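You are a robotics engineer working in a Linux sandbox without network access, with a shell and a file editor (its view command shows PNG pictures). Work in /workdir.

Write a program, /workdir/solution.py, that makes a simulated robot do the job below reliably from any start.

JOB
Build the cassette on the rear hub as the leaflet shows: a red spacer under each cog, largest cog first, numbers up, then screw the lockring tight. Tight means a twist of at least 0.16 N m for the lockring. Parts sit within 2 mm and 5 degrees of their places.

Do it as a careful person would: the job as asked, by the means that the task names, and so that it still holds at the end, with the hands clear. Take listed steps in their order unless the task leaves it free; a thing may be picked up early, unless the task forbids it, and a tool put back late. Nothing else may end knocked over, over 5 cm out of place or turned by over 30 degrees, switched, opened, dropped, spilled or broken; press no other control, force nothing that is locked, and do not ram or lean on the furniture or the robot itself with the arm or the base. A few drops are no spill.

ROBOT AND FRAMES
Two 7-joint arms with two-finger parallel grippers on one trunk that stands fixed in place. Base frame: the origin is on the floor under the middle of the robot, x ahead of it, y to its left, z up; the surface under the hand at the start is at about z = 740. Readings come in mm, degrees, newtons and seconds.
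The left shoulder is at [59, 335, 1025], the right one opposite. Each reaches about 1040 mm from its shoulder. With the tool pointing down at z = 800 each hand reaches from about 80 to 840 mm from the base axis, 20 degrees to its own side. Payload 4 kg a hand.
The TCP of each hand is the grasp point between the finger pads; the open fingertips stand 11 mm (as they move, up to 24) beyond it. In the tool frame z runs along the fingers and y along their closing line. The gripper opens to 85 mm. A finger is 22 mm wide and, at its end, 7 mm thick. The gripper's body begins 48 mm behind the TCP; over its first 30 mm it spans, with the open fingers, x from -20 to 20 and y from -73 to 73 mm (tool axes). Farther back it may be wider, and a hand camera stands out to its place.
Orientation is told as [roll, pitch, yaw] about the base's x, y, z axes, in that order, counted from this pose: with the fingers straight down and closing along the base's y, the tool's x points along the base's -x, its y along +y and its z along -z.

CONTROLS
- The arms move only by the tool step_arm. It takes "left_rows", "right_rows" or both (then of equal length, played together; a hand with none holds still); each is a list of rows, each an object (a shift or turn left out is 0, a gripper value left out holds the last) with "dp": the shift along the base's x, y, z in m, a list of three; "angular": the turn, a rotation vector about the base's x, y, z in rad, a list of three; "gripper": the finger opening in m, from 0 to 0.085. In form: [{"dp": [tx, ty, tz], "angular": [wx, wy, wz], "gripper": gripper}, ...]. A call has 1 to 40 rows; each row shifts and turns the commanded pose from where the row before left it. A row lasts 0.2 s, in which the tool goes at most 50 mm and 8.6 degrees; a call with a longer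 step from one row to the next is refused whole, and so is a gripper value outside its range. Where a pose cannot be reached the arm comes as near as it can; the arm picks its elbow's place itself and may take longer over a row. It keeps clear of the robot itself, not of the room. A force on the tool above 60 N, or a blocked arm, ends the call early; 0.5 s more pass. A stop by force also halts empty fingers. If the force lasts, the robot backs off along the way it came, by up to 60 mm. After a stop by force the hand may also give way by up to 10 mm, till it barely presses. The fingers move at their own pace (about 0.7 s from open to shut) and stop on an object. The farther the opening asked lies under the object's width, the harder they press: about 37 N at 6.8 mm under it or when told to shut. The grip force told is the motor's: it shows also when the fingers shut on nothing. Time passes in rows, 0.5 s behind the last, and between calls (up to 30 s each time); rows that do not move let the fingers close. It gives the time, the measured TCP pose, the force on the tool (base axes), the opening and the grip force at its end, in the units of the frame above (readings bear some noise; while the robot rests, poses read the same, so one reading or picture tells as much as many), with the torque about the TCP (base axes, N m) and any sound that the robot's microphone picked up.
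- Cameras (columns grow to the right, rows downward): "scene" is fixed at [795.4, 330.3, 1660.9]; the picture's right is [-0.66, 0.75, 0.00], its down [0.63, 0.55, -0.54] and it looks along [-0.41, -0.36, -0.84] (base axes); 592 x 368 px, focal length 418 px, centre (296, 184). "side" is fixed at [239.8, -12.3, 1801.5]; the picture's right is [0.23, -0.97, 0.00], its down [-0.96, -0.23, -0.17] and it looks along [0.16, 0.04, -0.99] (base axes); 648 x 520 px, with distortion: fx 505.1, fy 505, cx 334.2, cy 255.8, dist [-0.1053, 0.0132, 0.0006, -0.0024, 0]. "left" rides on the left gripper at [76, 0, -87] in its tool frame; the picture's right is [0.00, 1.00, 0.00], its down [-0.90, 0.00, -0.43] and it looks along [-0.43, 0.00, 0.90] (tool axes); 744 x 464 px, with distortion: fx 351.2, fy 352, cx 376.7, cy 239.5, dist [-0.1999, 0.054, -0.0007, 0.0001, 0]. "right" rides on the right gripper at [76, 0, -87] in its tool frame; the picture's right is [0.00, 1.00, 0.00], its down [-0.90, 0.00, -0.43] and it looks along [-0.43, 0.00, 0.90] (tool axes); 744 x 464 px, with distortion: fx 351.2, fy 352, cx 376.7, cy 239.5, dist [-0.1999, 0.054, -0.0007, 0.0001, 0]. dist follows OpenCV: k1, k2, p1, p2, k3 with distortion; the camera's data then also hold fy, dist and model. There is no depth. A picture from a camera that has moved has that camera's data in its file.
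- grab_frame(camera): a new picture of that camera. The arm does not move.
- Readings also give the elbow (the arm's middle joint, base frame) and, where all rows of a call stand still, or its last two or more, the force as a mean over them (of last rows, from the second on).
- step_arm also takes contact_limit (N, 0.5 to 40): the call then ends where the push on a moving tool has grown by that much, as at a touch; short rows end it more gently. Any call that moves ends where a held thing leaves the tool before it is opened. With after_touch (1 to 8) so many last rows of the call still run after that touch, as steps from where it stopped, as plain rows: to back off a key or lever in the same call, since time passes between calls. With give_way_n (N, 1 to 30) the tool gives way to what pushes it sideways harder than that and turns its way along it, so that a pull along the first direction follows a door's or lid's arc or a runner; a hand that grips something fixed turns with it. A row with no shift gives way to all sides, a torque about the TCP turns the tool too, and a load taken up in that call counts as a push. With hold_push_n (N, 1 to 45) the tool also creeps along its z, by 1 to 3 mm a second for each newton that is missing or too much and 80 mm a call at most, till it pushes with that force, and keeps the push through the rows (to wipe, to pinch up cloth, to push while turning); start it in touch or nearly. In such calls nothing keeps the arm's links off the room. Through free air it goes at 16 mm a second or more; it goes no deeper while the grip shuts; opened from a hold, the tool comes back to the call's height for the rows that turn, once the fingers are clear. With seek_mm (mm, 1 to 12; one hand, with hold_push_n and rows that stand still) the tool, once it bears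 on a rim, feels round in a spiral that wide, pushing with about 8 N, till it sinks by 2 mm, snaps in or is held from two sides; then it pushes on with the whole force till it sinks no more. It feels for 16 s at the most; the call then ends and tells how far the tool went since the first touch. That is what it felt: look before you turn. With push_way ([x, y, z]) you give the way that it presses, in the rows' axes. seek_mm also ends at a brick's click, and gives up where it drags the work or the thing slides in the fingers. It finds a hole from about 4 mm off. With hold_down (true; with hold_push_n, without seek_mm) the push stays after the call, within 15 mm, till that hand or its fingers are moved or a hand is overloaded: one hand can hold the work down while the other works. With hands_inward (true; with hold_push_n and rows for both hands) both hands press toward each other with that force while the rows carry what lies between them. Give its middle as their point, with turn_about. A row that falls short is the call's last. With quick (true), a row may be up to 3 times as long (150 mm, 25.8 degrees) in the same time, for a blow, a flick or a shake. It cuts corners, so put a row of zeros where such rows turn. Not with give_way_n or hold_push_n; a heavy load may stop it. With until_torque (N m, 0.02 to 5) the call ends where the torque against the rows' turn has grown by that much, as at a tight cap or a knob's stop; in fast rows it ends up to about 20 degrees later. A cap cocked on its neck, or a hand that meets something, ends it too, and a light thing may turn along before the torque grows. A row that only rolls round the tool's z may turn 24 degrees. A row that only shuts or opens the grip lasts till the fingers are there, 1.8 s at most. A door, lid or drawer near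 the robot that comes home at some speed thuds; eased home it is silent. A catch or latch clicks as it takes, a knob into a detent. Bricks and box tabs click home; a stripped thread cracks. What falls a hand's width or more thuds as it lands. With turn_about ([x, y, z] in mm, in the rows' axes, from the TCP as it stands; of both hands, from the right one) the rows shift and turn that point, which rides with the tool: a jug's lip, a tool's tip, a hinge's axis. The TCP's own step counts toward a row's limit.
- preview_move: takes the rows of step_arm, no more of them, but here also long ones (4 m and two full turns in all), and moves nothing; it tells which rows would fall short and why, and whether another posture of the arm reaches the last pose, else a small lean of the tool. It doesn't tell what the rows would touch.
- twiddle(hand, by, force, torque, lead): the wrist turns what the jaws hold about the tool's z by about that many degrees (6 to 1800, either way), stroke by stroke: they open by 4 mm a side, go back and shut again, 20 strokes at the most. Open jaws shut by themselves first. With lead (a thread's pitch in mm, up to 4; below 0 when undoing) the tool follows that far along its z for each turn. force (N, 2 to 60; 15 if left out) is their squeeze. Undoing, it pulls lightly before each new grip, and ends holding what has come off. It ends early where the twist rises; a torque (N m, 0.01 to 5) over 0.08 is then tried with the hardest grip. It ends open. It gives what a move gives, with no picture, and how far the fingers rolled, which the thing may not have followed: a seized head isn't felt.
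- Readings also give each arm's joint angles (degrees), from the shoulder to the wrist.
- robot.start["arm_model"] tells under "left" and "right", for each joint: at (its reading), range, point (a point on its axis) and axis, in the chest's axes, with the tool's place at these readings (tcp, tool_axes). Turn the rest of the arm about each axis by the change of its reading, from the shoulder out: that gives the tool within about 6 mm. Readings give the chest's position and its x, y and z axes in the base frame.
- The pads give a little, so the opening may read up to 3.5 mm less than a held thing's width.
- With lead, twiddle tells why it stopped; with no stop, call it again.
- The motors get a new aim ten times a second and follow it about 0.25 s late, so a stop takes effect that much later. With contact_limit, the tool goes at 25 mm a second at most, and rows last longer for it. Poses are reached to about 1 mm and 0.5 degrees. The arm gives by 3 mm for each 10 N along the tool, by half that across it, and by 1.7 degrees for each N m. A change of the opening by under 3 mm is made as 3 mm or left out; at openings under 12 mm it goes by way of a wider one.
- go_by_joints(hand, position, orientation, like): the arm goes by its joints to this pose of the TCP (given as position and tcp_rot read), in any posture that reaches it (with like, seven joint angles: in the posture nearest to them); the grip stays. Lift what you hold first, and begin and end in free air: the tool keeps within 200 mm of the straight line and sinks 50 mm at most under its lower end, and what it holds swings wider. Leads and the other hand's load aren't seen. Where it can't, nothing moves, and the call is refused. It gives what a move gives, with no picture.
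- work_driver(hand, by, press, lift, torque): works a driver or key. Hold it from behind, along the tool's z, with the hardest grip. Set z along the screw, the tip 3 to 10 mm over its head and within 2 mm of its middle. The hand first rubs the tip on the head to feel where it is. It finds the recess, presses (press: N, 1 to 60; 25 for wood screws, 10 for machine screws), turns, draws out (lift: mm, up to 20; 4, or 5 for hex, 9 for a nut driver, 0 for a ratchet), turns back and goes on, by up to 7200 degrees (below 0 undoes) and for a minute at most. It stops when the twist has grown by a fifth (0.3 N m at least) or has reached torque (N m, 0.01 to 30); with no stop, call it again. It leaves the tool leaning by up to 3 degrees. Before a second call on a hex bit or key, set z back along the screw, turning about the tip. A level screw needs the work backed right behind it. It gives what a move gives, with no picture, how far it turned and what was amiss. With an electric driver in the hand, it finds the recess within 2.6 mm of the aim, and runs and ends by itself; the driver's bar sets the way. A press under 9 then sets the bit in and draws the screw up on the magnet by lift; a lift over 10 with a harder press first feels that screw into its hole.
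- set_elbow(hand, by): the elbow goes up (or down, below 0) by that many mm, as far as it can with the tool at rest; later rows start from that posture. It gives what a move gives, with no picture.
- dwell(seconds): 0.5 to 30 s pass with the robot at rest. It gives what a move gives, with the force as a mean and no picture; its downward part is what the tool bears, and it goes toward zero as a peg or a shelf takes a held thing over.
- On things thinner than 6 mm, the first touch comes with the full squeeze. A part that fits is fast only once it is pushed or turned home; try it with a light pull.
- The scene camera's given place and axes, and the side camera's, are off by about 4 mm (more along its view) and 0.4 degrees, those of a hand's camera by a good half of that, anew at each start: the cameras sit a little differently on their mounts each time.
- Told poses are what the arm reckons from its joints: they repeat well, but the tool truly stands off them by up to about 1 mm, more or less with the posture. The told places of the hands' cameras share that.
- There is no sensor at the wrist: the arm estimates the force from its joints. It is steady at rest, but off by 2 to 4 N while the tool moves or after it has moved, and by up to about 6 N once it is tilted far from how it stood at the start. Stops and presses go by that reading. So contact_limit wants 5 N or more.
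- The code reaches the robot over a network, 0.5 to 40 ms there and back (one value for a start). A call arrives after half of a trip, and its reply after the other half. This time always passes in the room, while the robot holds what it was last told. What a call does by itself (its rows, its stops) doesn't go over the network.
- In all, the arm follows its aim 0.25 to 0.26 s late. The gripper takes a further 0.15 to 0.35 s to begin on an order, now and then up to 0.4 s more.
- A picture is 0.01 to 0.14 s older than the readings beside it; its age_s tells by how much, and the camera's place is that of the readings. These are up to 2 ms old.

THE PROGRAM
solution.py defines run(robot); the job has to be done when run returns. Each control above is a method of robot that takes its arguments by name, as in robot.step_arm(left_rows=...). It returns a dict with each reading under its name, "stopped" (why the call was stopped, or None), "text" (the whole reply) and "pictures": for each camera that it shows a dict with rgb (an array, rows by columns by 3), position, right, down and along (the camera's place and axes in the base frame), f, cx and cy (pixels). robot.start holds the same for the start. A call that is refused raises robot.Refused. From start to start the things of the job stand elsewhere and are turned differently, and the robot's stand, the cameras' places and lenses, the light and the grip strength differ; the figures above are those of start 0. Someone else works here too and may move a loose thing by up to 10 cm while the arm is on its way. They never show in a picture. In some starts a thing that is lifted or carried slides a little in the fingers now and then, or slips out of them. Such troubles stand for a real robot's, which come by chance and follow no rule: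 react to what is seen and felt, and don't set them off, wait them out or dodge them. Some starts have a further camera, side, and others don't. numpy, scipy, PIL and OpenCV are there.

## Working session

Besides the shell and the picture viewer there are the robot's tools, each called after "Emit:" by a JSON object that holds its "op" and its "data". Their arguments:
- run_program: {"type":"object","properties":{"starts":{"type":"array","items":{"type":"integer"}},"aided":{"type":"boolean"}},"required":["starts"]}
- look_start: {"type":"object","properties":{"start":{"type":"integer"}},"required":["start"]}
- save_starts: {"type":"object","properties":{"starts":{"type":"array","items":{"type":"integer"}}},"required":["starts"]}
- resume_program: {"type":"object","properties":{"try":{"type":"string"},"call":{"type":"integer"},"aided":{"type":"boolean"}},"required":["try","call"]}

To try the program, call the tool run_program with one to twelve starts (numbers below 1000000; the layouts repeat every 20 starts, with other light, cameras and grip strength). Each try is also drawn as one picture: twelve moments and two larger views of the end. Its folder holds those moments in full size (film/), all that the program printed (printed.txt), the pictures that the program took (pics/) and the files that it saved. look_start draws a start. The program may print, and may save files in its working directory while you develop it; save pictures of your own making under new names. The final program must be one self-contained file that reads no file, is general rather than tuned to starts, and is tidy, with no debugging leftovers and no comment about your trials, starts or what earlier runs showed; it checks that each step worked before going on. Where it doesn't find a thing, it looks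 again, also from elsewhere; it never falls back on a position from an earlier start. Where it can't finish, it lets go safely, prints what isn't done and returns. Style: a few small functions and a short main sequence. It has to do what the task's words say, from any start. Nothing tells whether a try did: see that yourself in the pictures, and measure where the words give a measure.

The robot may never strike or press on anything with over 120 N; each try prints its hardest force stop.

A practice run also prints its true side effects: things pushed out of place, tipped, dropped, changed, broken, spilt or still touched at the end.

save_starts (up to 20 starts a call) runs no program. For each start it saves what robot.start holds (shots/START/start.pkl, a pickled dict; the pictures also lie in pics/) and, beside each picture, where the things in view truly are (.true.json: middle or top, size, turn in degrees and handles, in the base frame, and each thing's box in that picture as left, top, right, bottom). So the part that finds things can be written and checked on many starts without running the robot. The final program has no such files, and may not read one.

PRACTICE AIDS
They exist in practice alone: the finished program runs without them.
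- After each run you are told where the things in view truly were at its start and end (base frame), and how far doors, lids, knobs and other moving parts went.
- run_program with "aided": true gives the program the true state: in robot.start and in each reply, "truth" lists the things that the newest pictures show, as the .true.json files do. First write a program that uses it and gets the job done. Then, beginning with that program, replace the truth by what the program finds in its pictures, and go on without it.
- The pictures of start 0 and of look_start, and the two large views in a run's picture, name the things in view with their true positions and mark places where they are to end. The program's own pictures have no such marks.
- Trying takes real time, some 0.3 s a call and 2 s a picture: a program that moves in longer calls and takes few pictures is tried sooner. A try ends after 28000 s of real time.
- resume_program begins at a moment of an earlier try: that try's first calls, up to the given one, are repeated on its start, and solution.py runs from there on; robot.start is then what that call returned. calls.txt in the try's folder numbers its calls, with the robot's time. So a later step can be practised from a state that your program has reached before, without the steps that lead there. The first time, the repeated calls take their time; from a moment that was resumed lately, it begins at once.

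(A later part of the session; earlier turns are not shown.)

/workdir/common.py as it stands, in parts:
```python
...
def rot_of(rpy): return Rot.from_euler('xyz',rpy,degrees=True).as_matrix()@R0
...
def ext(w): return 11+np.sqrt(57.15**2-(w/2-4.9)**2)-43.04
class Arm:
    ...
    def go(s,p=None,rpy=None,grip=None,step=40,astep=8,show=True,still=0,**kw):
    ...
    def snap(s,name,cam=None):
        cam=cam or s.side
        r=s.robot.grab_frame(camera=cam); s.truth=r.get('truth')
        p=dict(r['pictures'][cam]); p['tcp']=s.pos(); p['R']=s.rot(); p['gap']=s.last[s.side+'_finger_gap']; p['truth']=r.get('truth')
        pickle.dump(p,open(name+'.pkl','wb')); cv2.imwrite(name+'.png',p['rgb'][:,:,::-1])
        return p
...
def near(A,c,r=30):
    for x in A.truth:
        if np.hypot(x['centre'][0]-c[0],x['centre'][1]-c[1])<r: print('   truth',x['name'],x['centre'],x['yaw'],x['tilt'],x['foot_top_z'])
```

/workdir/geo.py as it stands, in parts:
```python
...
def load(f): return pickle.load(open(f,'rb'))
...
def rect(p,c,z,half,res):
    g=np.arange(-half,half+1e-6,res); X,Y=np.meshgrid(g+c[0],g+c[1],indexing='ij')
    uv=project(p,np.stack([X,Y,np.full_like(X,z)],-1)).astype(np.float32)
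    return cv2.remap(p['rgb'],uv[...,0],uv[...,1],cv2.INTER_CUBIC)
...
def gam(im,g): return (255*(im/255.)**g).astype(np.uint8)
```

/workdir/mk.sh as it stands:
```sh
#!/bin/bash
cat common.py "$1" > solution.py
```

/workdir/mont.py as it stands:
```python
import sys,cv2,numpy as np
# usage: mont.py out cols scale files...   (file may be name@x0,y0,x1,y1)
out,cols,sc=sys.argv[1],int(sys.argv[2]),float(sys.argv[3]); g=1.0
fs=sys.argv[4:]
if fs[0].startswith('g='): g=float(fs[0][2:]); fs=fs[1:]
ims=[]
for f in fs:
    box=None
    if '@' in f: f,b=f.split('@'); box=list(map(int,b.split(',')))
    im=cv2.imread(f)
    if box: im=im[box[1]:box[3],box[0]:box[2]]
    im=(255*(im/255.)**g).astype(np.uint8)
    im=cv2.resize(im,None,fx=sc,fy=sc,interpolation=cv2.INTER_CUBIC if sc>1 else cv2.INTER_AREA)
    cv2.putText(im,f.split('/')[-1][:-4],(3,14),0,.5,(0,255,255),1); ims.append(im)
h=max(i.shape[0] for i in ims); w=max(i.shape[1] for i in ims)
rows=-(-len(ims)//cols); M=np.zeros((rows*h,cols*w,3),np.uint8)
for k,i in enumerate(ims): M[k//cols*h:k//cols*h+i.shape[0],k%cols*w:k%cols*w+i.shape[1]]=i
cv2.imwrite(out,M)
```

```bash
cd /workdir && grep -v truth runs/016_start0/printed.txt | grep -E '^(go|grip|spacer|cog)' | cut -c1-230
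```

```text
go r t 1.4 p [399.4, -300.3, 1000.3] err [-0.6, -0.3, 0.3] rot [0.1, 0.0, 0.1] F [-1.2, 2.7, -2.3] T [-0.35, -0.2, 0.15] gap 85.2 0.1 stop None
grip 30 l t 7.8 p [441.9, -0.1, 776.7] err [-0.1, -0.1, 0.8] rot [0.0, 0.1, 0.1] F [-2.0, 0.3, 0.5] T [0.03, -0.34, -0.1] gap 41.2 33.3 stop None
go l t 17.5 p [525.0, 0.0, 874.6] err [-0.4, -0.6, 1.9] rot [0.0, 0.1, 0.1] F [-2.7, -0.4, 3.1] T [0.24, -0.29, 0.15] gap 41.2 33.6 stop None
spacer 0 bottom 851.9
grip 50 l t 19.0 p [525.0, 0.3, 871.5] err [-0.4, -0.3, -1.2] rot [0.0, 0.1, 0.1] F [-3.1, 0.7, 0.5] T [-0.02, -0.55, -0.06] gap 50.4 0.1 stop None
go l t 28.3 p [588.7, 186.3, 766.9] err [15.7, 0.3, 6.9] rot [-0.2, -1.6, 0.5] F [20.8, 0.0, 3.0] T [0.28, -0.26, -0.14] gap 86.4 0.8 stop None
go l t 30.2 p [589.1, 186.3, 766.7] err [-0.1, 0.0, -0.2] rot [0.0, 0.1, 0.1] F [-0.9, 0.9, -0.2] T [0.13, -0.2, -0.16] gap 86.4 0.9 stop None
go l t 35.7 p [544.9, 0.9, 896.6] err [-0.2, 0.3, -1.1] rot [0.0, 0.1, 0.1] F [-3.4, -0.6, -1.6] T [0.28, -0.7, -0.04] gap 86.4 0.6 stop None
go l t 44.0 p [545.6, 0.6, 861.1] err [0.0, 0.0, 0.0] rot [0.0, 0.1, 0.1] F [-1.2, 0.9, 0.7] T [0.03, -0.26, 0.16] gap 86.4 0.4 stop stopped in row 38 (left hand): the force on the tool changed by as much as was asked; the command
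cog 0 bottom 854.4
go l t 46.7 p [561.2, 1.0, 860.8] err [-0.4, 0.4, -0.3] rot [0.0, 0.1, 0.1] F [-2.8, -0.4, -0.4] T [0.0, -0.39, 0.09] gap 85.2 0.1 stop None
grip 30 l t 54.0 p [373.9, -0.1, 776.6] err [-0.1, -0.1, 0.7] rot [0.1, 0.1, 0.1] F [-0.9, 0.4, 1.7] T [0.03, -0.17, 0.05] gap 41.2 33.5 stop None
go l t 63.4 p [524.9, 0.3, 879.0] err [-0.5, -0.3, 1.6] rot [0.0, 0.1, 0.1] F [-3.1, 0.0, 2.7] T [0.09, -0.41, 0.1] gap 41.2 33.0 stop None
spacer 1 bottom 856.4
grip 50 l t 65.0 p [524.9, 0.5, 878.3] err [-0.5, -0.1, 0.9] rot [0.0, 0.1, 0.1] F [-2.3, -0.8, -0.2] T [0.12, -0.4, 0.01] gap 50.4 0.2 stop None
grip 70 l t 71.9 p [635.1, 90.2, 771.9] err [0.1, 0.2, 1.2] rot [0.0, 0.0, 0.1] F [-0.8, -0.3, 0.7] T [0.09, -0.12, 0.08] gap 80.8 33.5 stop None
go l t 77.2 p [525.5, 0.4, 902.5] err [-0.1, -0.2, -0.4] rot [0.0, 0.1, 0.1] F [-1.7, 0.3, -1.2] T [-0.11, -0.31, 0.06] gap 70.4 0.1 stop None
go l t 84.6 p [525.1, 0.0, 871.7] err [0.0, 0.0, 0.0] rot [0.0, 0.1, 0.1] F [-2.5, 0.8, 1.3] T [0.06, -0.37, 0.1] gap 70.4 0.3 stop stopped in row 34 (left hand): the force on the tool changed by as much as was asked; the commande
cog 1 bottom 859.8000000000001
grip 85 l t 86.1 p [525.1, 0.0, 871.7] err [0.0, 0.0, 0.0] rot [0.0, 0.1, 0.1] F [-2.4, 0.7, 0.6] T [0.05, -0.36, 0.09] gap 85.2 0.1 stop None
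grip 30 r t 96.6 p [373.0, -69.0, 776.3] err [-1.0, 0.0, 0.4] rot [0.0, 0.0, 0.1] F [-0.7, 1.9, 1.5] T [-0.25, -0.1, 0.12] gap 41.2 34.7 stop None
go r t 105.5 p [524.0, 0.6, 881.6] err [-0.5, 0.0, -0.3] rot [0.0, 0.0, 0.1] F [-0.6, 0.4, 0.8] T [-0.06, -0.13, 0.2] gap 41.2 34.1 stop None
spacer 2 bottom 859.3000000000001
grip 50 r t 107.1 p [524.0, 0.6, 881.6] err [-0.5, 0.0, -0.3] rot [0.0, 0.0, 0.1] F [-0.8, 0.7, 0.3] T [-0.06, -0.13, 0.2] gap 50.4 0.0 stop None
grip 62 r t 113.8 p [634.6, -87.7, 773.5] err [-0.4, 0.3, -0.1] rot [0.1, 0.0, 0.1] F [0.2, 0.0, 0.3] T [0.11, -0.04, 0.13] gap 72.8 33.5 stop None
go r t 119.1 p [524.7, 0.6, 904.2] err [-0.4, 0.0, -0.3] rot [0.0, 0.0, 0.1] F [-0.5, -0.1, 0.2] T [0.07, -0.1, 0.07] gap 72.8 33.8 stop None
go r t 125.7 p [524.8, 0.7, 875.8] err [-0.3, 0.1, 0.7] rot [0.1, -0.1, 0.1] F [-0.8, 0.4, 3.0] T [0.12, -0.05, 0.16] gap 72.8 33.8 stop None
cog 2 bottom 862.3
grip 83 r t 127.4 p [524.7, 0.7, 874.1] err [-0.4, 0.1, -1.0] rot [0.1, -0.1, 0.1] F [-0.7, -0.3, 0.0] T [0.17, -0.08, 0.16] gap 83.6 0.0 stop None
grip 30 r t 136.9 p [373.8, -138.4, 775.2] err [-0.2, -0.4, -0.7] rot [0.2, -0.1, 0.1] F [1.9, 1.2, 1.6] T [0.01, 0.24, 0.0] gap 41.2 36.1 stop None
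go r t 145.8 p [524.7, 0.4, 886.3] err [-0.6, -0.2, 0.7] rot [0.1, -0.1, 0.1] F [-0.7, 1.8, 1.7] T [-0.25, -0.14, 0.09] gap 41.2 36.5 stop None
spacer 3 bottom 865.0999999999999
grip 50 r t 147.1 p [524.6, 0.5, 885.2] err [-0.7, -0.1, -0.4] rot [0.1, -0.1, 0.1] F [-0.1, 2.9, 0.0] T [-0.27, -0.07, 0.1] gap 50.4 0.0 stop None
grip 58 r t 155.5 p [568.0, -190.2, 774.7] err [0.0, -0.2, -0.1] rot [0.2, -0.1, 0.1] F [-1.3, 0.4, 1.7] T [0.09, -0.15, 0.07] gap 68.8 33.3 stop None
go r t 161.9 p [525.0, 0.9, 903.7] err [-0.5, 0.3, -2.0] rot [0.1, -0.1, 0.1] F [2.2, -0.3, -1.1] T [0.15, 0.36, 0.14] gap 68.8 33.1 stop None
go r t 167.8 p [525.4, 0.6, 880.9] err [0.0, 0.0, 0.0] rot [0.1, -0.1, 0.1] F [-0.1, -1.4, -0.1] T [0.26, -0.02, 0.03] gap 68.8 33.0 stop stopped in row 25 (right hand): the force on the tool changed by as much as was asked; the c
cog 3 bottom 866.1999999999999
grip 79 r t 169.3 p [525.4, 0.6, 880.9] err [0.0, 0.0, 0.0] rot [0.1, -0.1, 0.1] F [0.0, -1.1, -0.7] T [0.26, 0.0, 0.02] gap 79.6 0.1 stop None
grip 30 l t 182.0 p [375.0, 70.2, 776.1] err [1.0, 1.2, 0.2] rot [0.1, 0.1, 0.1] F [-3.1, -0.2, -0.7] T [0.06, -0.52, -0.07] gap 41.2 33.9 stop None
go l t 189.9 p [526.2, 0.5, 891.2] err [-0.3, -0.1, -0.1] rot [0.0, 0.2, 0.1] F [-2.9, -1.1, 0.6] T [-0.04, -0.06, -0.09] gap 41.2 33.5 stop None
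spacer 4 bottom 869.1
grip 50 l t 191.4 p [526.8, 1.2, 891.1] err [0.3, 0.6, -0.2] rot [0.0, 0.2, 0.1] F [-0.8, -0.9, 0.2] T [0.21, -0.09, -0.13] gap 50.4 0.1 stop None
grip 54 l t 198.7 p [458.9, 198.5, 775.3] err [0.9, 0.5, -0.7] rot [0.0, 0.2, 0.1] F [-0.3, -1.3, 0.0] T [0.43, -0.08, 0.03] gap 64.8 34.0 stop None
go l t 204.6 p [527.2, 1.2, 905.9] err [0.8, 0.6, -0.4] rot [0.0, 0.2, 0.1] F [0.2, -1.0, -0.8] T [0.37, -0.07, -0.04] gap 64.8 33.9 stop None
go l t 206.6 p [527.0, 1.0, 902.5] err [0.0, 0.0, 0.0] rot [0.0, 0.2, 0.1] F [-0.4, -1.5, -0.5] T [0.46, -0.08, 0.0] gap 64.8 34.1 stop stopped in row 7 (left hand): the force on the tool changed by as much as was asked; the comma
cog 4 bottom 887.2
go l t 209.8 p [526.5, 0.4, 885.6] err [0.0, 0.0, 0.0] rot [0.3, -0.1, 0.1] F [-1.9, 0.6, -1.6] T [0.27, -0.37, 0.09] gap 64.8 33.1 stop stopped in row 3 (left hand): it sank and bears again, or is held from two sides; the command
cog 4 bottom after seek 870.3000000000001 [60.0, -350.0]
grip 75 l t 211.3 p [526.4, 0.4, 885.6] err [-0.1, 0.0, 0.0] rot [0.3, -0.1, 0.1] F [-1.9, 0.8, -2.2] T [0.31, -0.36, 0.09] gap 75.6 0.0 stop None
grip 30 l t 219.2 p [374.1, 137.7, 776.8] err [0.1, -0.3, 0.9] rot [0.0, 0.0, 0.1] F [-2.6, 1.2, 1.3] T [-0.03, -0.33, -0.11] gap 41.2 35.5 stop None
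go l t 227.7 p [525.7, 0.5, 897.5] err [0.1, -0.1, 0.7] rot [0.0, 0.1, 0.1] F [-2.1, -0.2, -0.6] T [-0.08, -0.29, -0.04] gap 41.2 35.1 stop None
spacer 5 bottom 874.7
grip 50 l t 229.2 p [525.9, 0.7, 897.5] err [0.3, 0.1, 0.7] rot [0.0, 0.1, 0.1] F [-1.9, 0.6, 0.1] T [-0.07, -0.38, -0.05] gap 50.4 0.1 stop None
grip 50 l t 236.6 p [462.4, 102.7, 777.5] err [0.4, -0.3, 0.4] rot [0.1, 0.1, 0.1] F [-2.1, 0.8, -0.2] T [0.2, -0.31, -0.02] gap 60.8 34.9 stop None
go l t 242.0 p [526.5, 0.6, 908.4] err [0.6, 0.0, -0.1] rot [-0.1, 0.0, 0.1] F [-1.0, 0.0, 0.2] T [0.26, -0.26, -0.03] gap 60.8 35.1 stop None
go l t 244.1 p [526.5, 0.3, 905.4] err [0.0, 0.0, 0.0] rot [-0.1, 0.0, 0.1] F [-1.7, 0.2, 0.3] T [0.23, -0.31, -0.07] gap 60.8 34.8 stop stopped in row 7 (left hand): the force on the tool changed by as much as was asked; the comm
cog 5 bottom 887.9
go l t 247.6 p [525.5, 0.9, 892.4] err [0.0, 0.0, 0.0] rot [0.1, -0.7, 0.1] F [-1.7, -0.9, 1.3] T [0.3, -0.16, -0.1] gap 60.8 35.2 stop stopped in row 3 (left hand): it sank and bears again, or is held from two sides; the commande
cog 5 bottom after seek 874.9  [60.0, -350.0]
grip 71 l t 249.2 p [525.5, 0.9, 892.4] err [0.0, 0.0, 0.0] rot [0.1, -0.7, 0.1] F [-1.2, -0.4, 1.0] T [0.27, -0.17, -0.09] gap 70.8 0.1 stop None
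grip 30 r t 259.5 p [374.8, -207.0, 776.9] err [0.8, 0.0, 1.0] rot [0.1, -0.1, 0.1] F [-0.3, -0.2, 0.7] T [0.14, -0.09, 0.09] gap 41.2 35.7 stop None
go r t 267.8 p [526.0, 0.2, 909.2] err [0.0, 0.0, 0.0] rot [0.1, 0.0, 0.1] F [-2.4, -0.6, -0.3] T [0.09, -0.14, 0.09] gap 41.2 35.0 stop stopped in row 6 (right hand): the force on the tool changed by as much as was asked; the com
spacer 6 bottom 886.3000000000001
grip 50 r t 269.3 p [527.2, 0.2, 909.3] err [1.2, 0.0, 0.1] rot [0.1, 0.0, 0.1] F [-0.9, -0.3, 0.4] T [0.06, -0.03, 0.15] gap 50.4 0.2 stop None
grip 46 r t 276.7 p [462.3, -102.6, 778.2] err [0.3, 0.4, 0.2] rot [0.1, 0.0, 0.1] F [-0.6, 0.8, 1.5] T [0.03, 0.01, 0.08] gap 56.8 34.6 stop None
go r t 282.2 p [525.9, 1.2, 909.2] err [0.1, 0.6, 0.0] rot [0.1, 0.0, 0.1] F [0.9, 3.3, 1.1] T [-0.32, 0.07, 0.07] gap 56.8 34.8 stop None
go r t 284.6 p [525.5, 1.1, 906.3] err [0.0, 0.0, 0.0] rot [0.1, 0.0, 0.1] F [0.2, 1.8, 0.4] T [-0.12, 0.05, 0.05] gap 56.8 34.4 stop stopped in row 9 (right hand): the force on the tool changed by as much as was asked; the comman
cog 6 bottom 888.0999999999999
go r t 289.0 p [524.6, -0.1, 897.3] err [0.0, 0.0, 0.0] rot [0.0, -0.7, 0.1] F [-1.3, 0.6, 0.9] T [0.2, -0.29, 0.16] gap 56.8 34.4 stop stopped in row 3 (right hand): it sank and bears again, or is held from two sides; the command
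cog 6 bottom after seek 879.0999999999999 350.0, -60.0]
grip 67 r t 290.6 p [524.5, -0.1, 897.3] err [-0.1, 0.0, 0.0] rot [0.0, -0.7, 0.1] F [-1.8, 0.1, 0.1] T [0.2, -0.3, 0.16] gap 67.6 0.1 stop None
grip 30 l t 300.2 p [375.0, 206.3, 776.6] err [1.0, -0.7, 0.7] rot [0.1, 0.1, 0.1] F [-0.9, -0.7, 1.5] T [0.22, -0.21, 0.02] gap 41.2 35.3 stop None
go l t 308.6 p [526.6, 0.5, 906.2] err [0.1, -0.1, 0.0] rot [0.2, 0.2, 0.1] F [-2.9, 0.4, -1.0] T [0.16, -0.1, 0.08] gap 41.2 34.8 stop None
spacer 7 bottom 883.6
grip 50 l t 310.1 p [526.3, 0.5, 907.1] err [-0.2, -0.1, 0.9] rot [0.1, 0.2, 0.1] F [-2.3, -0.7, -1.2] T [0.26, -0.24, 0.04] gap 50.4 0.0 stop None
grip 42 r t 320.3 p [458.8, -197.5, 779.4] err [0.8, 0.5, 0.5] rot [0.2, -0.2, 0.0] F [-0.1, -0.5, 1.0] T [0.17, -0.09, 0.1] gap 52.8 37.2 stop None
go r t 326.0 p [527.3, 0.6, 910.0] err [1.0, 0.0, -0.4] rot [0.3, -0.1, 0.0] F [0.1, 2.3, 1.3] T [-0.15, 0.03, 0.1] gap 52.8 36.0 stop None
go r t 328.3 p [527.3, 0.5, 907.0] err [0.0, 0.0, 0.0] rot [0.2, -0.1, 0.0] F [1.1, 0.0, 1.2] T [0.14, 0.11, 0.09] gap 52.8 36.8 stop stopped in row 7 (right hand): the force on the tool changed by as much as was asked; the comman
cog 7 bottom 887.6
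go r t 345.5 p [525.3, 0.0, 902.6] err [-2.0, -0.5, -4.4] rot [0.4, -0.7, 0.9] F [0.4, 0.0, 6.8] T [0.3, -0.01, -0.01] gap 52.8 36.4 stop None
cog 7 bottom after seek 883.2 42.6, 71.3, 32.7, 71.2, 123.6]
grip 63 r t 347.5 p [525.2, 0.0, 902.7] err [-0.1, 0.0, 0.1] rot [0.4, -0.6, 0.9] F [-0.6, -0.3, -2.2] T [0.22, -0.01, 0.04] gap 63.6 0.1 stop None
go l t 354.2 p [525.8, -0.2, 960.1] err [0.3, -0.8, 0.1] rot [0.2, 0.2, 0.0] F [-1.7, -1.3, -0.6] T [0.38, -0.38, -0.2] gap 50.4 0.0 stop None
```

View /workdir/runs/016_start0/film.png

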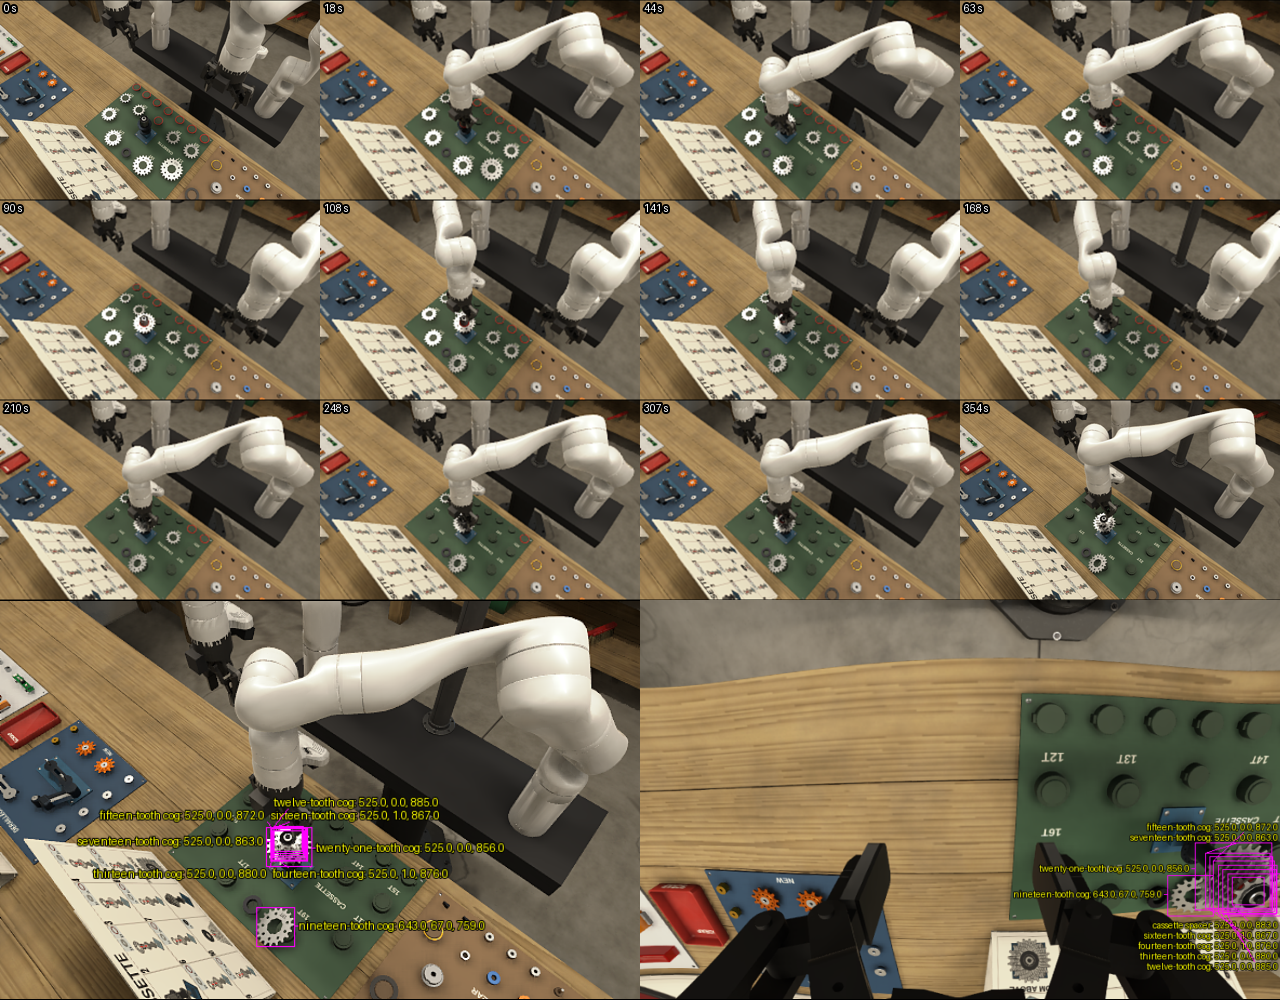

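```bash
cd /workdir && sed -n 42,58p runs/016_start0/calls.txt | cut -c1-330; python mont.py v/a.png 2 1 g=0.7 runs/016_start0/c1_a.png runs/016_start0/c7_b.png runs/016_start0/s7_b.png runs/016_start0/end.png
```

```text
42 66.1 s step_arm
43 66.1 s grab_frame
44 67.5 s step_arm
45 68.8 s step_arm
46 70.3 s step_arm
47 71.9 s step_arm
48 73.0 s step_arm
49 74.4 s step_arm
50 75.7 s step_arm
51 77.2 s step_arm
52 77.3 s grab_frame
53 84.6 s step_arm
54 86.1 s step_arm
55 87.0 s step_arm
56 88.0 s step_arm
57 88.0 s grab_frame
58 90.4 s step_arm
```

View /workdir/v/a.png

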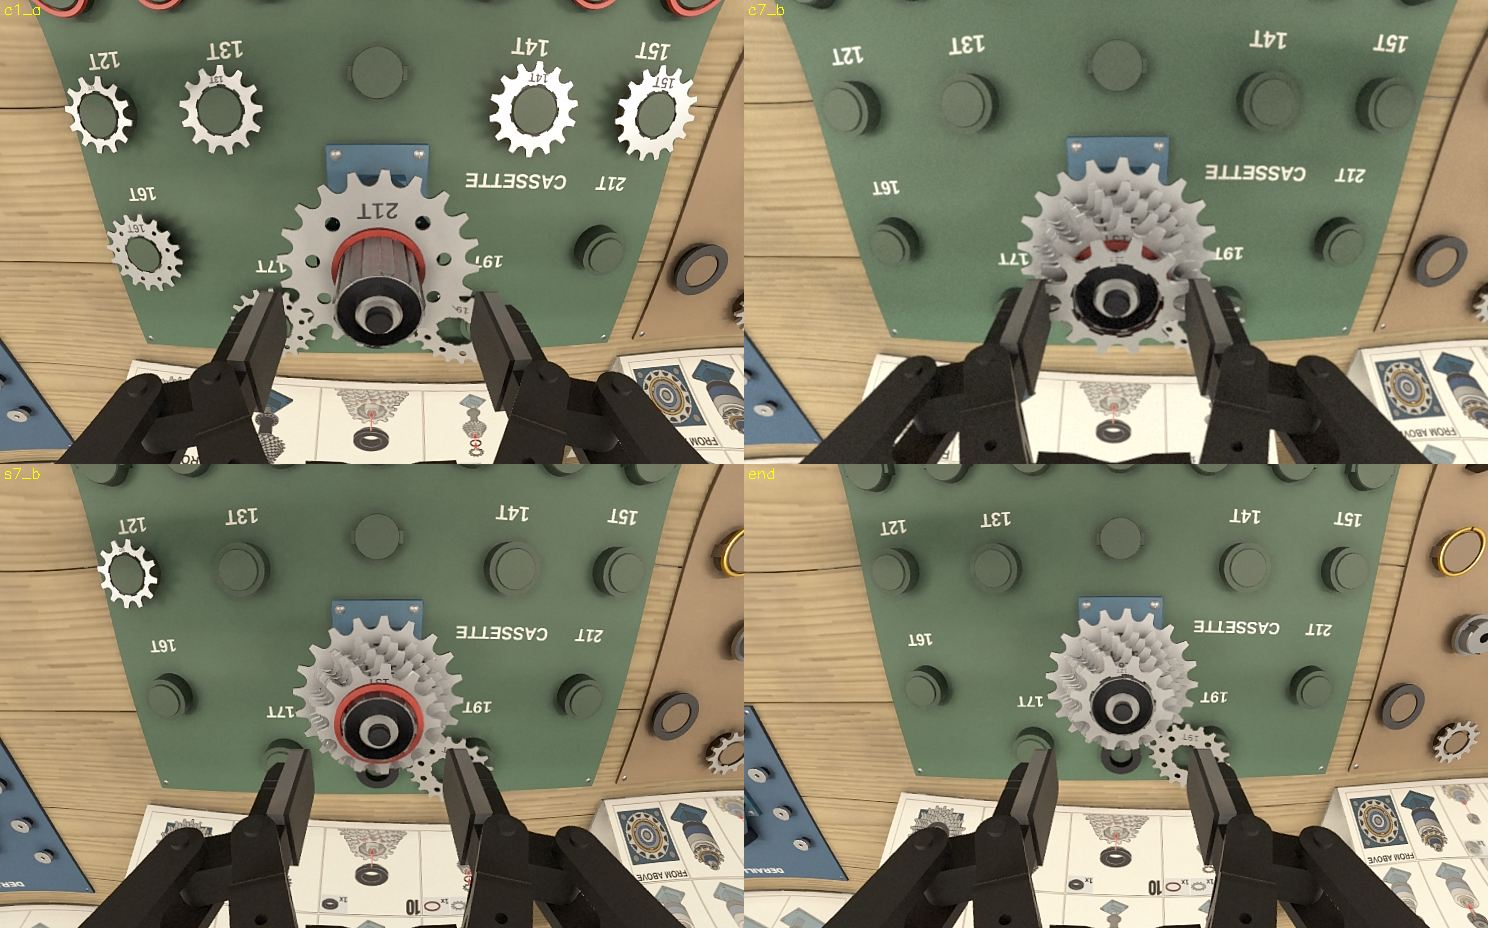

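```bash
cd /workdir && cat > e15.py <<'EOF'
def run(robot):
    L=Arm(robot,'left'); L.p=np.array([635,90,758+ext(81)]); L.R=rot_of([0,0,0])
    L.snap('a0'); near(L,[635,90])
    L.go(L.p+[0,0,15],step=5); L.snap('a1'); near(L,[635,90],60)
    r=L.go([635,90,914]); print(r['text']); L.snap('a2'); near(L,[635,90],60)
    r=L.go([525,0,914]); print(r['text']); L.snap('a3'); near(L,[635,90],160)
EOF
./mk.sh e15.py
```

```text
(no output)
```

Emit:
{"op": "resume_program", "data": {"try": "016_start0", "call": 47, "aided": true}}

```text
start 0: the program ran to its end; ended at 76 s after 7 calls; force stops 0; side effects: none; picture: runs/017_start0/film.png
truly, at the start (base frame, mm): cassette spacer middle [374.0, 207.0, 755.0], turned -90.0 degrees; twenty-one-tooth cog middle [570.0, 186.0, 761.0], turned -90.0 degrees; cassette spacer middle [374.0, 138.0, 755.0], turned -90.0 degrees; nineteen-tooth cog middle [635.0, 90.0, 761.0], turned -90.0 degrees; cassette spacer middle [374.0, 69.0, 755.0], turned -90.0 degrees; seventeen-tooth cog middle [635.0, -88.0, 761.0], turned -90.0 degrees; cassette spacer middle [374.0, 0.0, 755.0], turned -90.0 degrees; sixteen-tooth cog middle [568.0, -190.0, 761.0], turned -90.0 degrees; cassette spacer middle [374.0, -69.0, 755.0], turned -90.0 degrees; fifteen-tooth cog middle [458.0, 198.0, 761.0], turned -90.0 degrees; cassette spacer middle [374.0, -138.0, 755.0], turned -90.0 degrees; fourteen-tooth cog middle [462.0, 103.0, 761.0], turned -90.0 degrees; cassette spacer middle [374.0, -207.0, 755.0], turned -90.0 degrees; thirteen-tooth cog middle [462.0, -103.0, 761.0], turned -90.0 degrees; cassette spacer middle [442.0, 0.0, 755.0], turned -90.0 degrees; twelve-tooth cog middle [458.0, -198.0, 761.0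], turned -90.0 degrees
truly, at the end (base frame, mm): cassette spacer middle [374.0, 207.0, 755.0], turned -90.0 degrees; twenty-one-tooth cog middle [525.0, 0.0, 856.0], turned -89.0 degrees; cassette spacer middle [374.0, 138.0, 755.0], turned -90.0 degrees; nineteen-tooth cog middle [566.0, 59.0, 748.0], turned -27.0 degrees; cassette spacer middle [374.0, 69.0, 755.0], turned -90.0 degrees; seventeen-tooth cog middle [635.0, -88.0, 761.0], turned -90.0 degrees; cassette spacer middle [525.0, 0.0, 858.0], turned -90.0 degrees; sixteen-tooth cog middle [568.0, -190.0, 761.0], turned -90.0 degrees; cassette spacer middle [374.0, -69.0, 755.0], turned -90.0 degrees; fifteen-tooth cog middle [458.0, 198.0, 761.0], turned -90.0 degrees; cassette spacer middle [374.0, -138.0, 755.0], turned -90.0 degrees; fourteen-tooth cog middle [462.0, 103.0, 761.0], turned -90.0 degrees; cassette spacer middle [374.0, -207.0, 755.0], turned -90.0 degrees; thirteen-tooth cog middle [462.0, -103.0, 761.0], turned -90.0 degrees; cassette spacer middle [525.0, 0.0, 853.0], turned -90.0 degrees; twelve-tooth cog middle [458.0, -198.0, 761.0], turned -90.0 degrees
 l t 73.1 p [634.9, 91.1, 786.5] err [-0.1, 1.1, 0.8] rot [0.0, 0.0, 0.1] F [-2.4, -1.8, -1.9] T [0.26, -0.16, -0.15] gap 80.8 34.5 stop None
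   truth nineteen-tooth cog [635.0, 91.0, 776.0] -90.0 1 [774.0, 777.0]
go l t 74.5 p [634.9, 90.3, 908.5] err [0.0, 0.0, 0.0] rot [-0.1, 0.0, 0.0] F [-2.5, 1.1, -0.7] T [-0.02, -0.58, -0.08] gap 70.4 0.2 stop stopped in row 4 (left hand): the held thing left the tool; the commanded pose is now the measured one
clock: 74.5
left_position: [634.9, 90.3, 908.5]
left_tcp_rot: [-0.1, 0.0, 0.0]
left_contact_force: [-2.5, 1.1, -0.7]
left_ft_torque: [-0.02, -0.58, -0.08]
left_finger_gap: 70.4
left_grip_force: 0.2
left_joint angles: [9.6, 53.4, -33.4, 54.8, 26.8, 78.3, 143.1]
left_elbow: [392.0, 281.1, 1278.9]
right_position: [399.3, -300.0, 1000.2]
right_tcp_rot: [0.0, 0.0, 0.1]
right_contact_force: [-0.6, 0.0, -1.5]
right_ft_torque: [0.09, -0.25, 0.05]
right_finger_gap: 85.2
right_grip_force: 0.0
right_joint angles: [-42.3, 14.7, -57.6, 106.0, 13.5, 66.6, 160.2]
right_elbow: [129.0, -403.8, 1433.2]
left joints allow a turn about the tool's z of: [40.0, -350.0]
chest position: [0.0, 0.0, 1024.9]
chest axes: [[1.0, 0.0, 0.0], [0.0, 1.0, 0.0], [0.0, 0.0, 1.0]]
stopped in row 4 (left hand): the held thing left the tool; the commanded pose is now the measured one
go l t 75.9 p [524.6, 0.9, 913.8] err [-0.4, 0.9, -0.2] rot [0.2, -0.1, 0.2] F [-1.1, -0.4, -0.4] T [0.15, -0.13, -0.18] gap 70.4 0.0 stop None
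clock: 75.9
left_position: [524.6, 0.9, 913.8]
left_tcp_rot: [0.2, -0.1, 0.2]
left_contact_force: [-1.1, -0.4, -0.4]
left_ft_torque: [0.15, -0.13, -0.18]
left_finger_gap: 70.4
left_grip_force: 0.0
left_joint angles: [18.6, 45.9, -34.3, 69.7, 25.4, 71.6, 127.4]
left_elbow: [346.1, 241.1, 1319.9]
right_position: [399.4, -300.0, 1000.1]
right_tcp_rot: [0.0, 0.0, 0.1]
right_contact_force: [-0.6, -0.2, -1.9]
right_ft_torque: [0.17, -0.26, 0.1]
right_finger_gap: 85.2
right_grip_force: 0.0
right_joint angles: [-42.3, 14.7, -57.6, 106.0, 13.5, 66.6, 160.2]
right_elbow: [130.0, -404.8, 1433.0]
left joints allow a turn about the tool's z of: [60.0, -350.0]
chest position: [0.0, 0.0, 1024.9]
chest axes: [[1.0, 0.0, -0.0001], [0.0, 1.0, 0.0], [0.0001, 0.0, 1.0]]
   truth twenty-one-tooth cog [525.0, 0.0, 856.0] -89.0 0 [855.0, 857.0]
   truth nineteen-tooth cog [566.0, 59.0, 748.0] -27.0 176 [743.0, 753.0]
   truth cassette spacer [525.0, 0.0, 858.0] -90.0 0 [857.0, 859.0]
   truth cassette spacer [525.0, 0.0, 853.0] -90.0 0 [852.0, 855.0]
```

```bash
cd /workdir && cat > e15.py <<'EOF'
def run(robot):
    L=Arm(robot,'left'); L.p=np.array([635,90,758+ext(81)]); L.R=rot_of([0,0,0])
    L.snap('a0'); near(L,[635,90])
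    for i in range(14):
        r=L.go(L.p+[0,0,10],step=5); L.snap('a%d'%(i+1)); near(L,[635,90],60)
        if r['stopped']: return
    r=L.go([525,0,914],step=10); L.snap('b'); near(L,[635,90],160)
EOF
./mk.sh e15.py
```

```text
(no output)
```

Emit:
{"op": "resume_program", "data": {"try": "016_start0", "call": 47, "aided": true}}

```text
start 0: the program ran to its end; ended at 85 s after 27 calls; force stops 0; side effects: none; picture: runs/018_start0/film.png
truly, at the start (base frame, mm): cassette spacer middle [374.0, 207.0, 755.0], turned -90.0 degrees; twenty-one-tooth cog middle [570.0, 186.0, 761.0], turned -90.0 degrees; cassette spacer middle [374.0, 138.0, 755.0], turned -90.0 degrees; nineteen-tooth cog middle [635.0, 90.0, 761.0], turned -90.0 degrees; cassette spacer middle [374.0, 69.0, 755.0], turned -90.0 degrees; seventeen-tooth cog middle [635.0, -88.0, 761.0], turned -90.0 degrees; cassette spacer middle [374.0, 0.0, 755.0], turned -90.0 degrees; sixteen-tooth cog middle [568.0, -190.0, 761.0], turned -90.0 degrees; cassette spacer middle [374.0, -69.0, 755.0], turned -90.0 degrees; fifteen-tooth cog middle [458.0, 198.0, 761.0], turned -90.0 degrees; cassette spacer middle [374.0, -138.0, 755.0], turned -90.0 degrees; fourteen-tooth cog middle [462.0, 103.0, 761.0], turned -90.0 degrees; cassette spacer middle [374.0, -207.0, 755.0], turned -90.0 degrees; thirteen-tooth cog middle [462.0, -103.0, 761.0], turned -90.0 degrees; cassette spacer middle [442.0, 0.0, 755.0], turned -90.0 degrees; twelve-tooth cog middle [458.0, -198.0, 761.0], turned -90.0 degrees
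truly, at the end (base frame, mm): cassette spacer middle [374.0, 207.0, 755.0], turned -90.0 degrees; twenty-one-tooth cog middle [525.0, 0.0, 856.0], turned -89.0 degrees; cassette spacer middle [374.0, 138.0, 755.0], turned -90.0 degrees; nineteen-tooth cog middle [636.0, 109.0, 763.0], turned -90.0 degrees; cassette spacer middle [374.0, 69.0, 755.0], turned -90.0 degrees; seventeen-tooth cog middle [635.0, -88.0, 761.0], turned -90.0 degrees; cassette spacer middle [525.0, 0.0, 858.0], turned -90.0 degrees; sixteen-tooth cog middle [568.0, -190.0, 761.0], turned -90.0 degrees; cassette spacer middle [374.0, -69.0, 755.0], turned -90.0 degrees; fifteen-tooth cog middle [458.0, 198.0, 761.0], turned -90.0 degrees; cassette spacer middle [374.0, -138.0, 755.0], turned -90.0 degrees; fourteen-tooth cog middle [462.0, 103.0, 761.0], turned -90.0 degrees; cassette spacer middle [374.0, -207.0, 755.0], turned -90.0 degrees; thirteen-tooth cog middle [462.0, -103.0, 761.0], turned -90.0 degrees; twelve-tooth cog middle [458.0, -198.0, 761.0], turned -90.0 degrees; lockring middle [642.0, 0.0, 754.0], turned -90.0 degrees
0, 781.0] -90.0 1 [779.0, 782.0]
go l t 74.8 p [634.4, 90.8, 801.7] err [-0.6, 0.8, 1.0] rot [0.0, 0.1, 0.1] F [-3.3, 0.8, -1.0] T [-0.01, -0.56, -0.2] gap 80.8 33.7 stop None
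   truth nineteen-tooth cog [634.0, 90.0, 791.0] -90.0 1 [790.0, 793.0]
go l t 75.8 p [635.2, 90.1, 812.3] err [0.2, 0.1, 1.6] rot [0.0, 0.0, 0.1] F [-2.2, -0.2, -2.4] T [0.08, -0.32, -0.32] gap 80.8 34.3 stop None
   truth nineteen-tooth cog [635.0, 90.0, 801.0] -90.0 1 [800.0, 803.0]
go l t 76.8 p [634.9, 90.2, 821.6] err [-0.1, 0.2, 0.9] rot [0.0, 0.1, 0.1] F [-0.9, 0.7, -0.3] T [-0.19, -0.22, -0.15] gap 80.8 34.1 stop None
   truth nineteen-tooth cog [635.0, 90.0, 811.0] -90.0 1 [809.0, 812.0]
go l t 77.8 p [635.3, 91.1, 832.0] err [0.3, 1.1, 1.3] rot [0.0, 0.1, 0.1] F [-1.4, 0.8, -0.3] T [-0.06, -0.06, -0.1] gap 80.8 34.1 stop None
   truth nineteen-tooth cog [635.0, 91.0, 821.0] -90.0 1 [820.0, 823.0]
go l t 78.8 p [634.6, 90.4, 842.3] err [-0.4, 0.4, 1.6] rot [0.0, 0.0, 0.1] F [-1.8, -1.1, -2.9] T [0.33, -0.18, -0.16] gap 80.8 34.2 stop None
   truth nineteen-tooth cog [635.0, 90.0, 831.0] -90.0 1 [830.0, 833.0]
go l t 79.8 p [634.4, 90.6, 851.5] err [-0.6, 0.6, 0.8] rot [0.0, 0.1, 0.1] F [-1.3, -0.4, -1.0] T [0.13, -0.17, -0.2] gap 80.8 33.6 stop None
   truth nineteen-tooth cog [634.0, 90.0, 841.0] -90.0 1 [839.0, 842.0]
go l t 80.8 p [634.5, 90.5, 861.3] err [-0.5, 0.5, 0.6] rot [0.0, 0.1, 0.1] F [-1.5, -1.1, -0.4] T [0.22, -0.24, -0.22] gap 80.8 34.5 stop None
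   truth nineteen-tooth cog [634.0, 90.0, 851.0] -90.0 1 [849.0, 852.0]
go l t 81.9 p [635.0, 90.5, 871.9] err [0.0, 0.5, 1.2] rot [0.0, 0.0, 0.1] F [-2.6, 0.0, -2.1] T [0.14, -0.42, -0.14] gap 80.8 33.9 stop None
   truth nineteen-tooth cog [635.0, 90.0, 861.0] -90.0 1 [860.0, 863.0]
go l t 82.9 p [634.7, 90.5, 881.7] err [-0.3, 0.5, 1.0] rot [0.0, 0.1, 0.1] F [-2.4, 1.5, -1.4] T [-0.18, -0.43, -0.22] gap 80.8 33.8 stop None
   truth nineteen-tooth cog [634.0, 90.0, 871.0] -90.0 1 [869.0, 872.0]
go l t 83.8 p [634.8, 90.2, 891.5] err [-0.2, 0.2, 0.8] rot [0.0, 0.0, 0.1] F [-3.1, -1.1, -0.5] T [0.26, -0.42, -0.26] gap 80.8 35.1 stop None
   truth nineteen-tooth cog [635.0, 90.0, 881.0] -90.0 1 [879.0, 882.0]
go l t 84.5 p [635.0, 90.2, 895.2] err [0.0, 0.0, 0.0] rot [0.0, 0.0, 0.1] F [-1.8, -0.9, -0.3] T [0.17, -0.26, -0.23] gap 70.4 0.1 stop stopped in row 1 (left hand): the held thing left the tool; the commanded pose is now the measured one
   truth nineteen-tooth cog [635.0, 108.0, 761.0] -90.0 14 [750.0, 772.0]
```

```bash
cd /workdir && cat > t1.py <<'EOF'
from geo import *
ims=[]
st=load('shots/0/start.pkl')
ps=[st['pictures']['left'],st['pictures']['right'],load('runs/002_start0/a_lock.pkl'),load('runs/015_start0/l_0.pkl'),load('runs/015_start0/l_1.pkl'),load('runs/018_start0/a0.pkl'),load('runs/018_start0/a8.pkl'),load('runs/018_start0/a13.pkl')]
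for p in ps:
    im=gam(rect(p,(642,0),755,30,.15),.5).copy()
    for k in range(-25,26,5):
        c=int((k+30)/.15); cv2.line(im,(c,195),(c,205),(255,255,0),1); cv2.line(im,(195,c),(205,c),(255,255,0),1)
    ims.append(im)
    print([t for t in (p.get('truth') or []) if 'lock' in t['name']])
cv2.imwrite('v/a.png',np.vstack([np.hstack(ims[:4]),np.hstack(ims[4:])])[:,:,::-1])
EOF
python t1.py; grep -l lockring shots/*/pics/*.json | head -30; grep -h -o '{"name": "lockring[^}]*}' shots/*/pics/*.json | head -20
```

```text
[]
[]
[]
[]
[]
[{'name': 'lockring', 'centre': [642.0, 0.0, 754.0], 'size': [40.0, 40.0, 10.0], 'yaw': -90.0, 'tilt': 0, 'foot_top_z': [749.0, 759.0]}]
[{'name': 'lockring', 'centre': [642.0, 0.0, 754.0], 'size': [40.0, 40.0, 10.0], 'yaw': -90.0, 'tilt': 0, 'foot_top_z': [749.0, 759.0]}]
[{'name': 'lockring', 'centre': [642.0, 0.0, 754.0], 'size': [40.0, 40.0, 10.0], 'yaw': -90.0, 'tilt': 0, 'foot_top_z': [749.0, 759.0]}]
```

View /workdir/v/a.png

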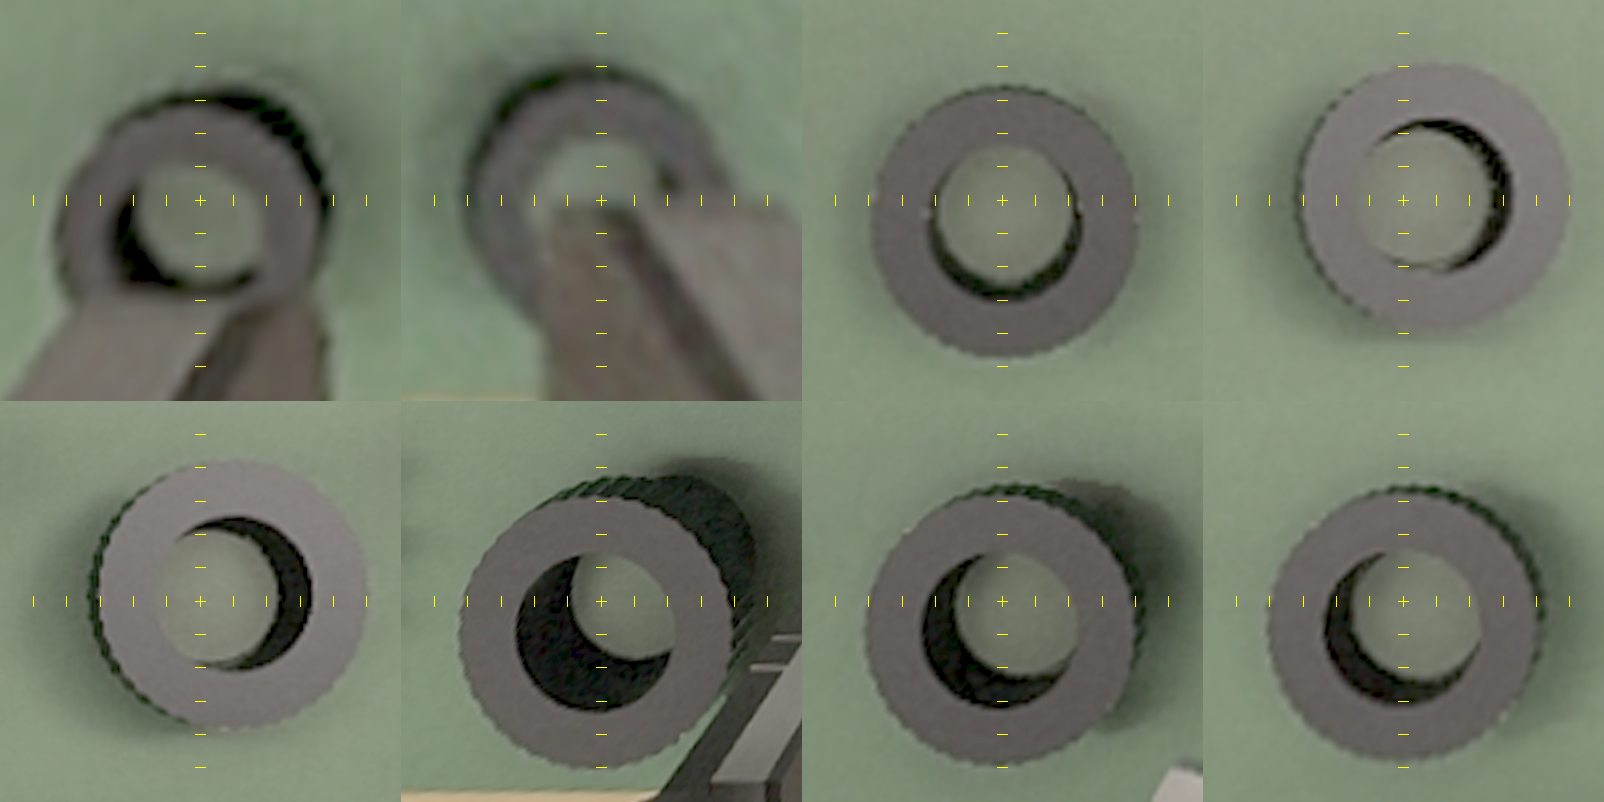

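```bash
cd /workdir && cat > t1.py <<'EOF'
from geo import *
import json
ims=[]
ps=[(load('runs/015_start0/l_0.pkl'),(635,-88)),(load('runs/015_start0/l_3.pkl'),(635,-88)),(load('runs/015_start0/l_4.pkl'),(635,90)),(load('runs/002_start0/a_lock.pkl'),(635,90)),(load('runs/018_start0/a8.pkl'),(635,-88))]
for p,c in ps:
    im=gam(rect(p,c,761.8,24,.15),.5).copy()
    cv2.circle(im,(160,160),int(17.2/.15),(255,0,0),1)
    ims.append(im)
row=[np.hstack(ims)]
ims=[]
for s in range(20):
    st=load('shots/%d/start.pkl'%s)
    T=json.load(open('shots/%d/pics/000_scene.true.json'%s))['things']
    c=[t for t in T if 'twenty' in t['name']]
    if not c: c=[t for t in json.load(open('shots/%d/pics/000_left.true.json'%s))['things'] if 'twenty' in t['name']]
    off=np.array(c[0]['centre'])-[570,186,761]; print(s,off,list(st['pictures']),st['left_position'],st['right_position'])
    p=st['pictures'].get('side',st['pictures']['scene'])
    im=gam(rect(p,off[:2]+[590,0],750,160,1),.6).copy(); cv2.putText(im,str(s),(3,14),0,.5,(255,255,0),1)
    ims.append(im)
for k in range(0,20,5): row.append(np.hstack(ims[k:k+5]))
cv2.imwrite('v/a.png',np.vstack(row)[:,:,::-1])
EOF
python t1.py
```

```text
0 [0. 0. 0.] ['scene', 'right', 'left', 'side'] [406.6, 214.5, 1125.5] [419.0, -189.9, 1105.6]
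1 [50. 50.  0.] ['scene', 'right', 'left', 'side'] [373.7, 268.1, 1163.4] [442.9, -123.6, 1122.3]
2 [100.  50.   0.] ['scene', 'right', 'left', 'side'] [390.4, 241.9, 1172.3] [368.8, -73.2, 1144.6]
3 [-50. -50.   0.] ['scene', 'right', 'left', 'side'] [356.6, 121.6, 1162.2] [337.4, -166.1, 1173.5]
4 [-100.  -50.    0.] ['scene', 'right', 'left', 'side'] [354.4, 125.8, 1158.1] [398.5, -230.1, 1114.2]
5 [50. 50.  0.] ['scene', 'right', 'left', 'side'] [340.3, 160.4, 1176.0] [359.4, -110.3, 1178.9]
6 [-100.   50.    0.] ['scene', 'right', 'left', 'side'] [461.8, 285.9, 1083.6] [368.3, -72.9, 1160.4]
7 [  0. 100.   0.] ['scene', 'right', 'left', 'side'] [391.1, 243.2, 1143.9] [373.3, -45.7, 1125.8]
8 [-50.  50.   0.] ['scene', 'right', 'left', 'side'] [411.5, 205.7, 1079.4] [451.7, -88.6, 1054.5]
9 [0. 0. 0.] ['scene', 'right', 'left', 'side'] [431.7, 158.7, 1138.9] [434.7, -152.7, 1135.5]
10 [100. -50.   0.] ['scene', 'right', 'left', 'side'] [342.7, 154.8, 1183.2] [406.7, -214.3, 1106.6]
11 [-100. -100.    0.] ['scene', 'right', 'left', 'side'] [371.5, 56.6, 1129.7] [387.4, -248.0, 1116.9]
12 [-100.  -50.    0.] ['scene', 'right', 'left', 'side'] [431.6, 159.3, 1146.6] [456.7, -294.9, 1082.8]
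13 [ 100. -100.    0.] ['scene', 'right', 'left', 'side'] [443.1, 121.8, 1097.4] [394.7, -235.4, 1162.2]
14 [-50.   0.   0.] ['scene', 'right', 'left', 'side'] [417.5, 192.6, 1087.2] [443.3, -123.0, 1112.6]
15 [50. 50.  0.] ['scene', 'right', 'left', 'side'] [381.6, 255.7, 1154.1] [363.5, -97.9, 1141.4]
16 [50.  0.  0.] ['scene', 'right', 'left', 'side'] [419.0, 188.7, 1151.2] [355.8, -122.4, 1171.8]
17 [  0. -50.   0.] ['scene', 'right', 'left', 'side'] [424.8, 176.9, 1150.4] [385.9, -249.3, 1147.4]
18 [ 50. -50.   0.] ['scene', 'right', 'left', 'side'] [351.6, 133.9, 1163.0] [402.6, -221.5, 1119.9]
19 [ 0. 50.  0.] ['scene', 'right', 'left', 'side'] [415.9, 196.3, 1114.8] [442.7, -123.5, 1094.0]
```

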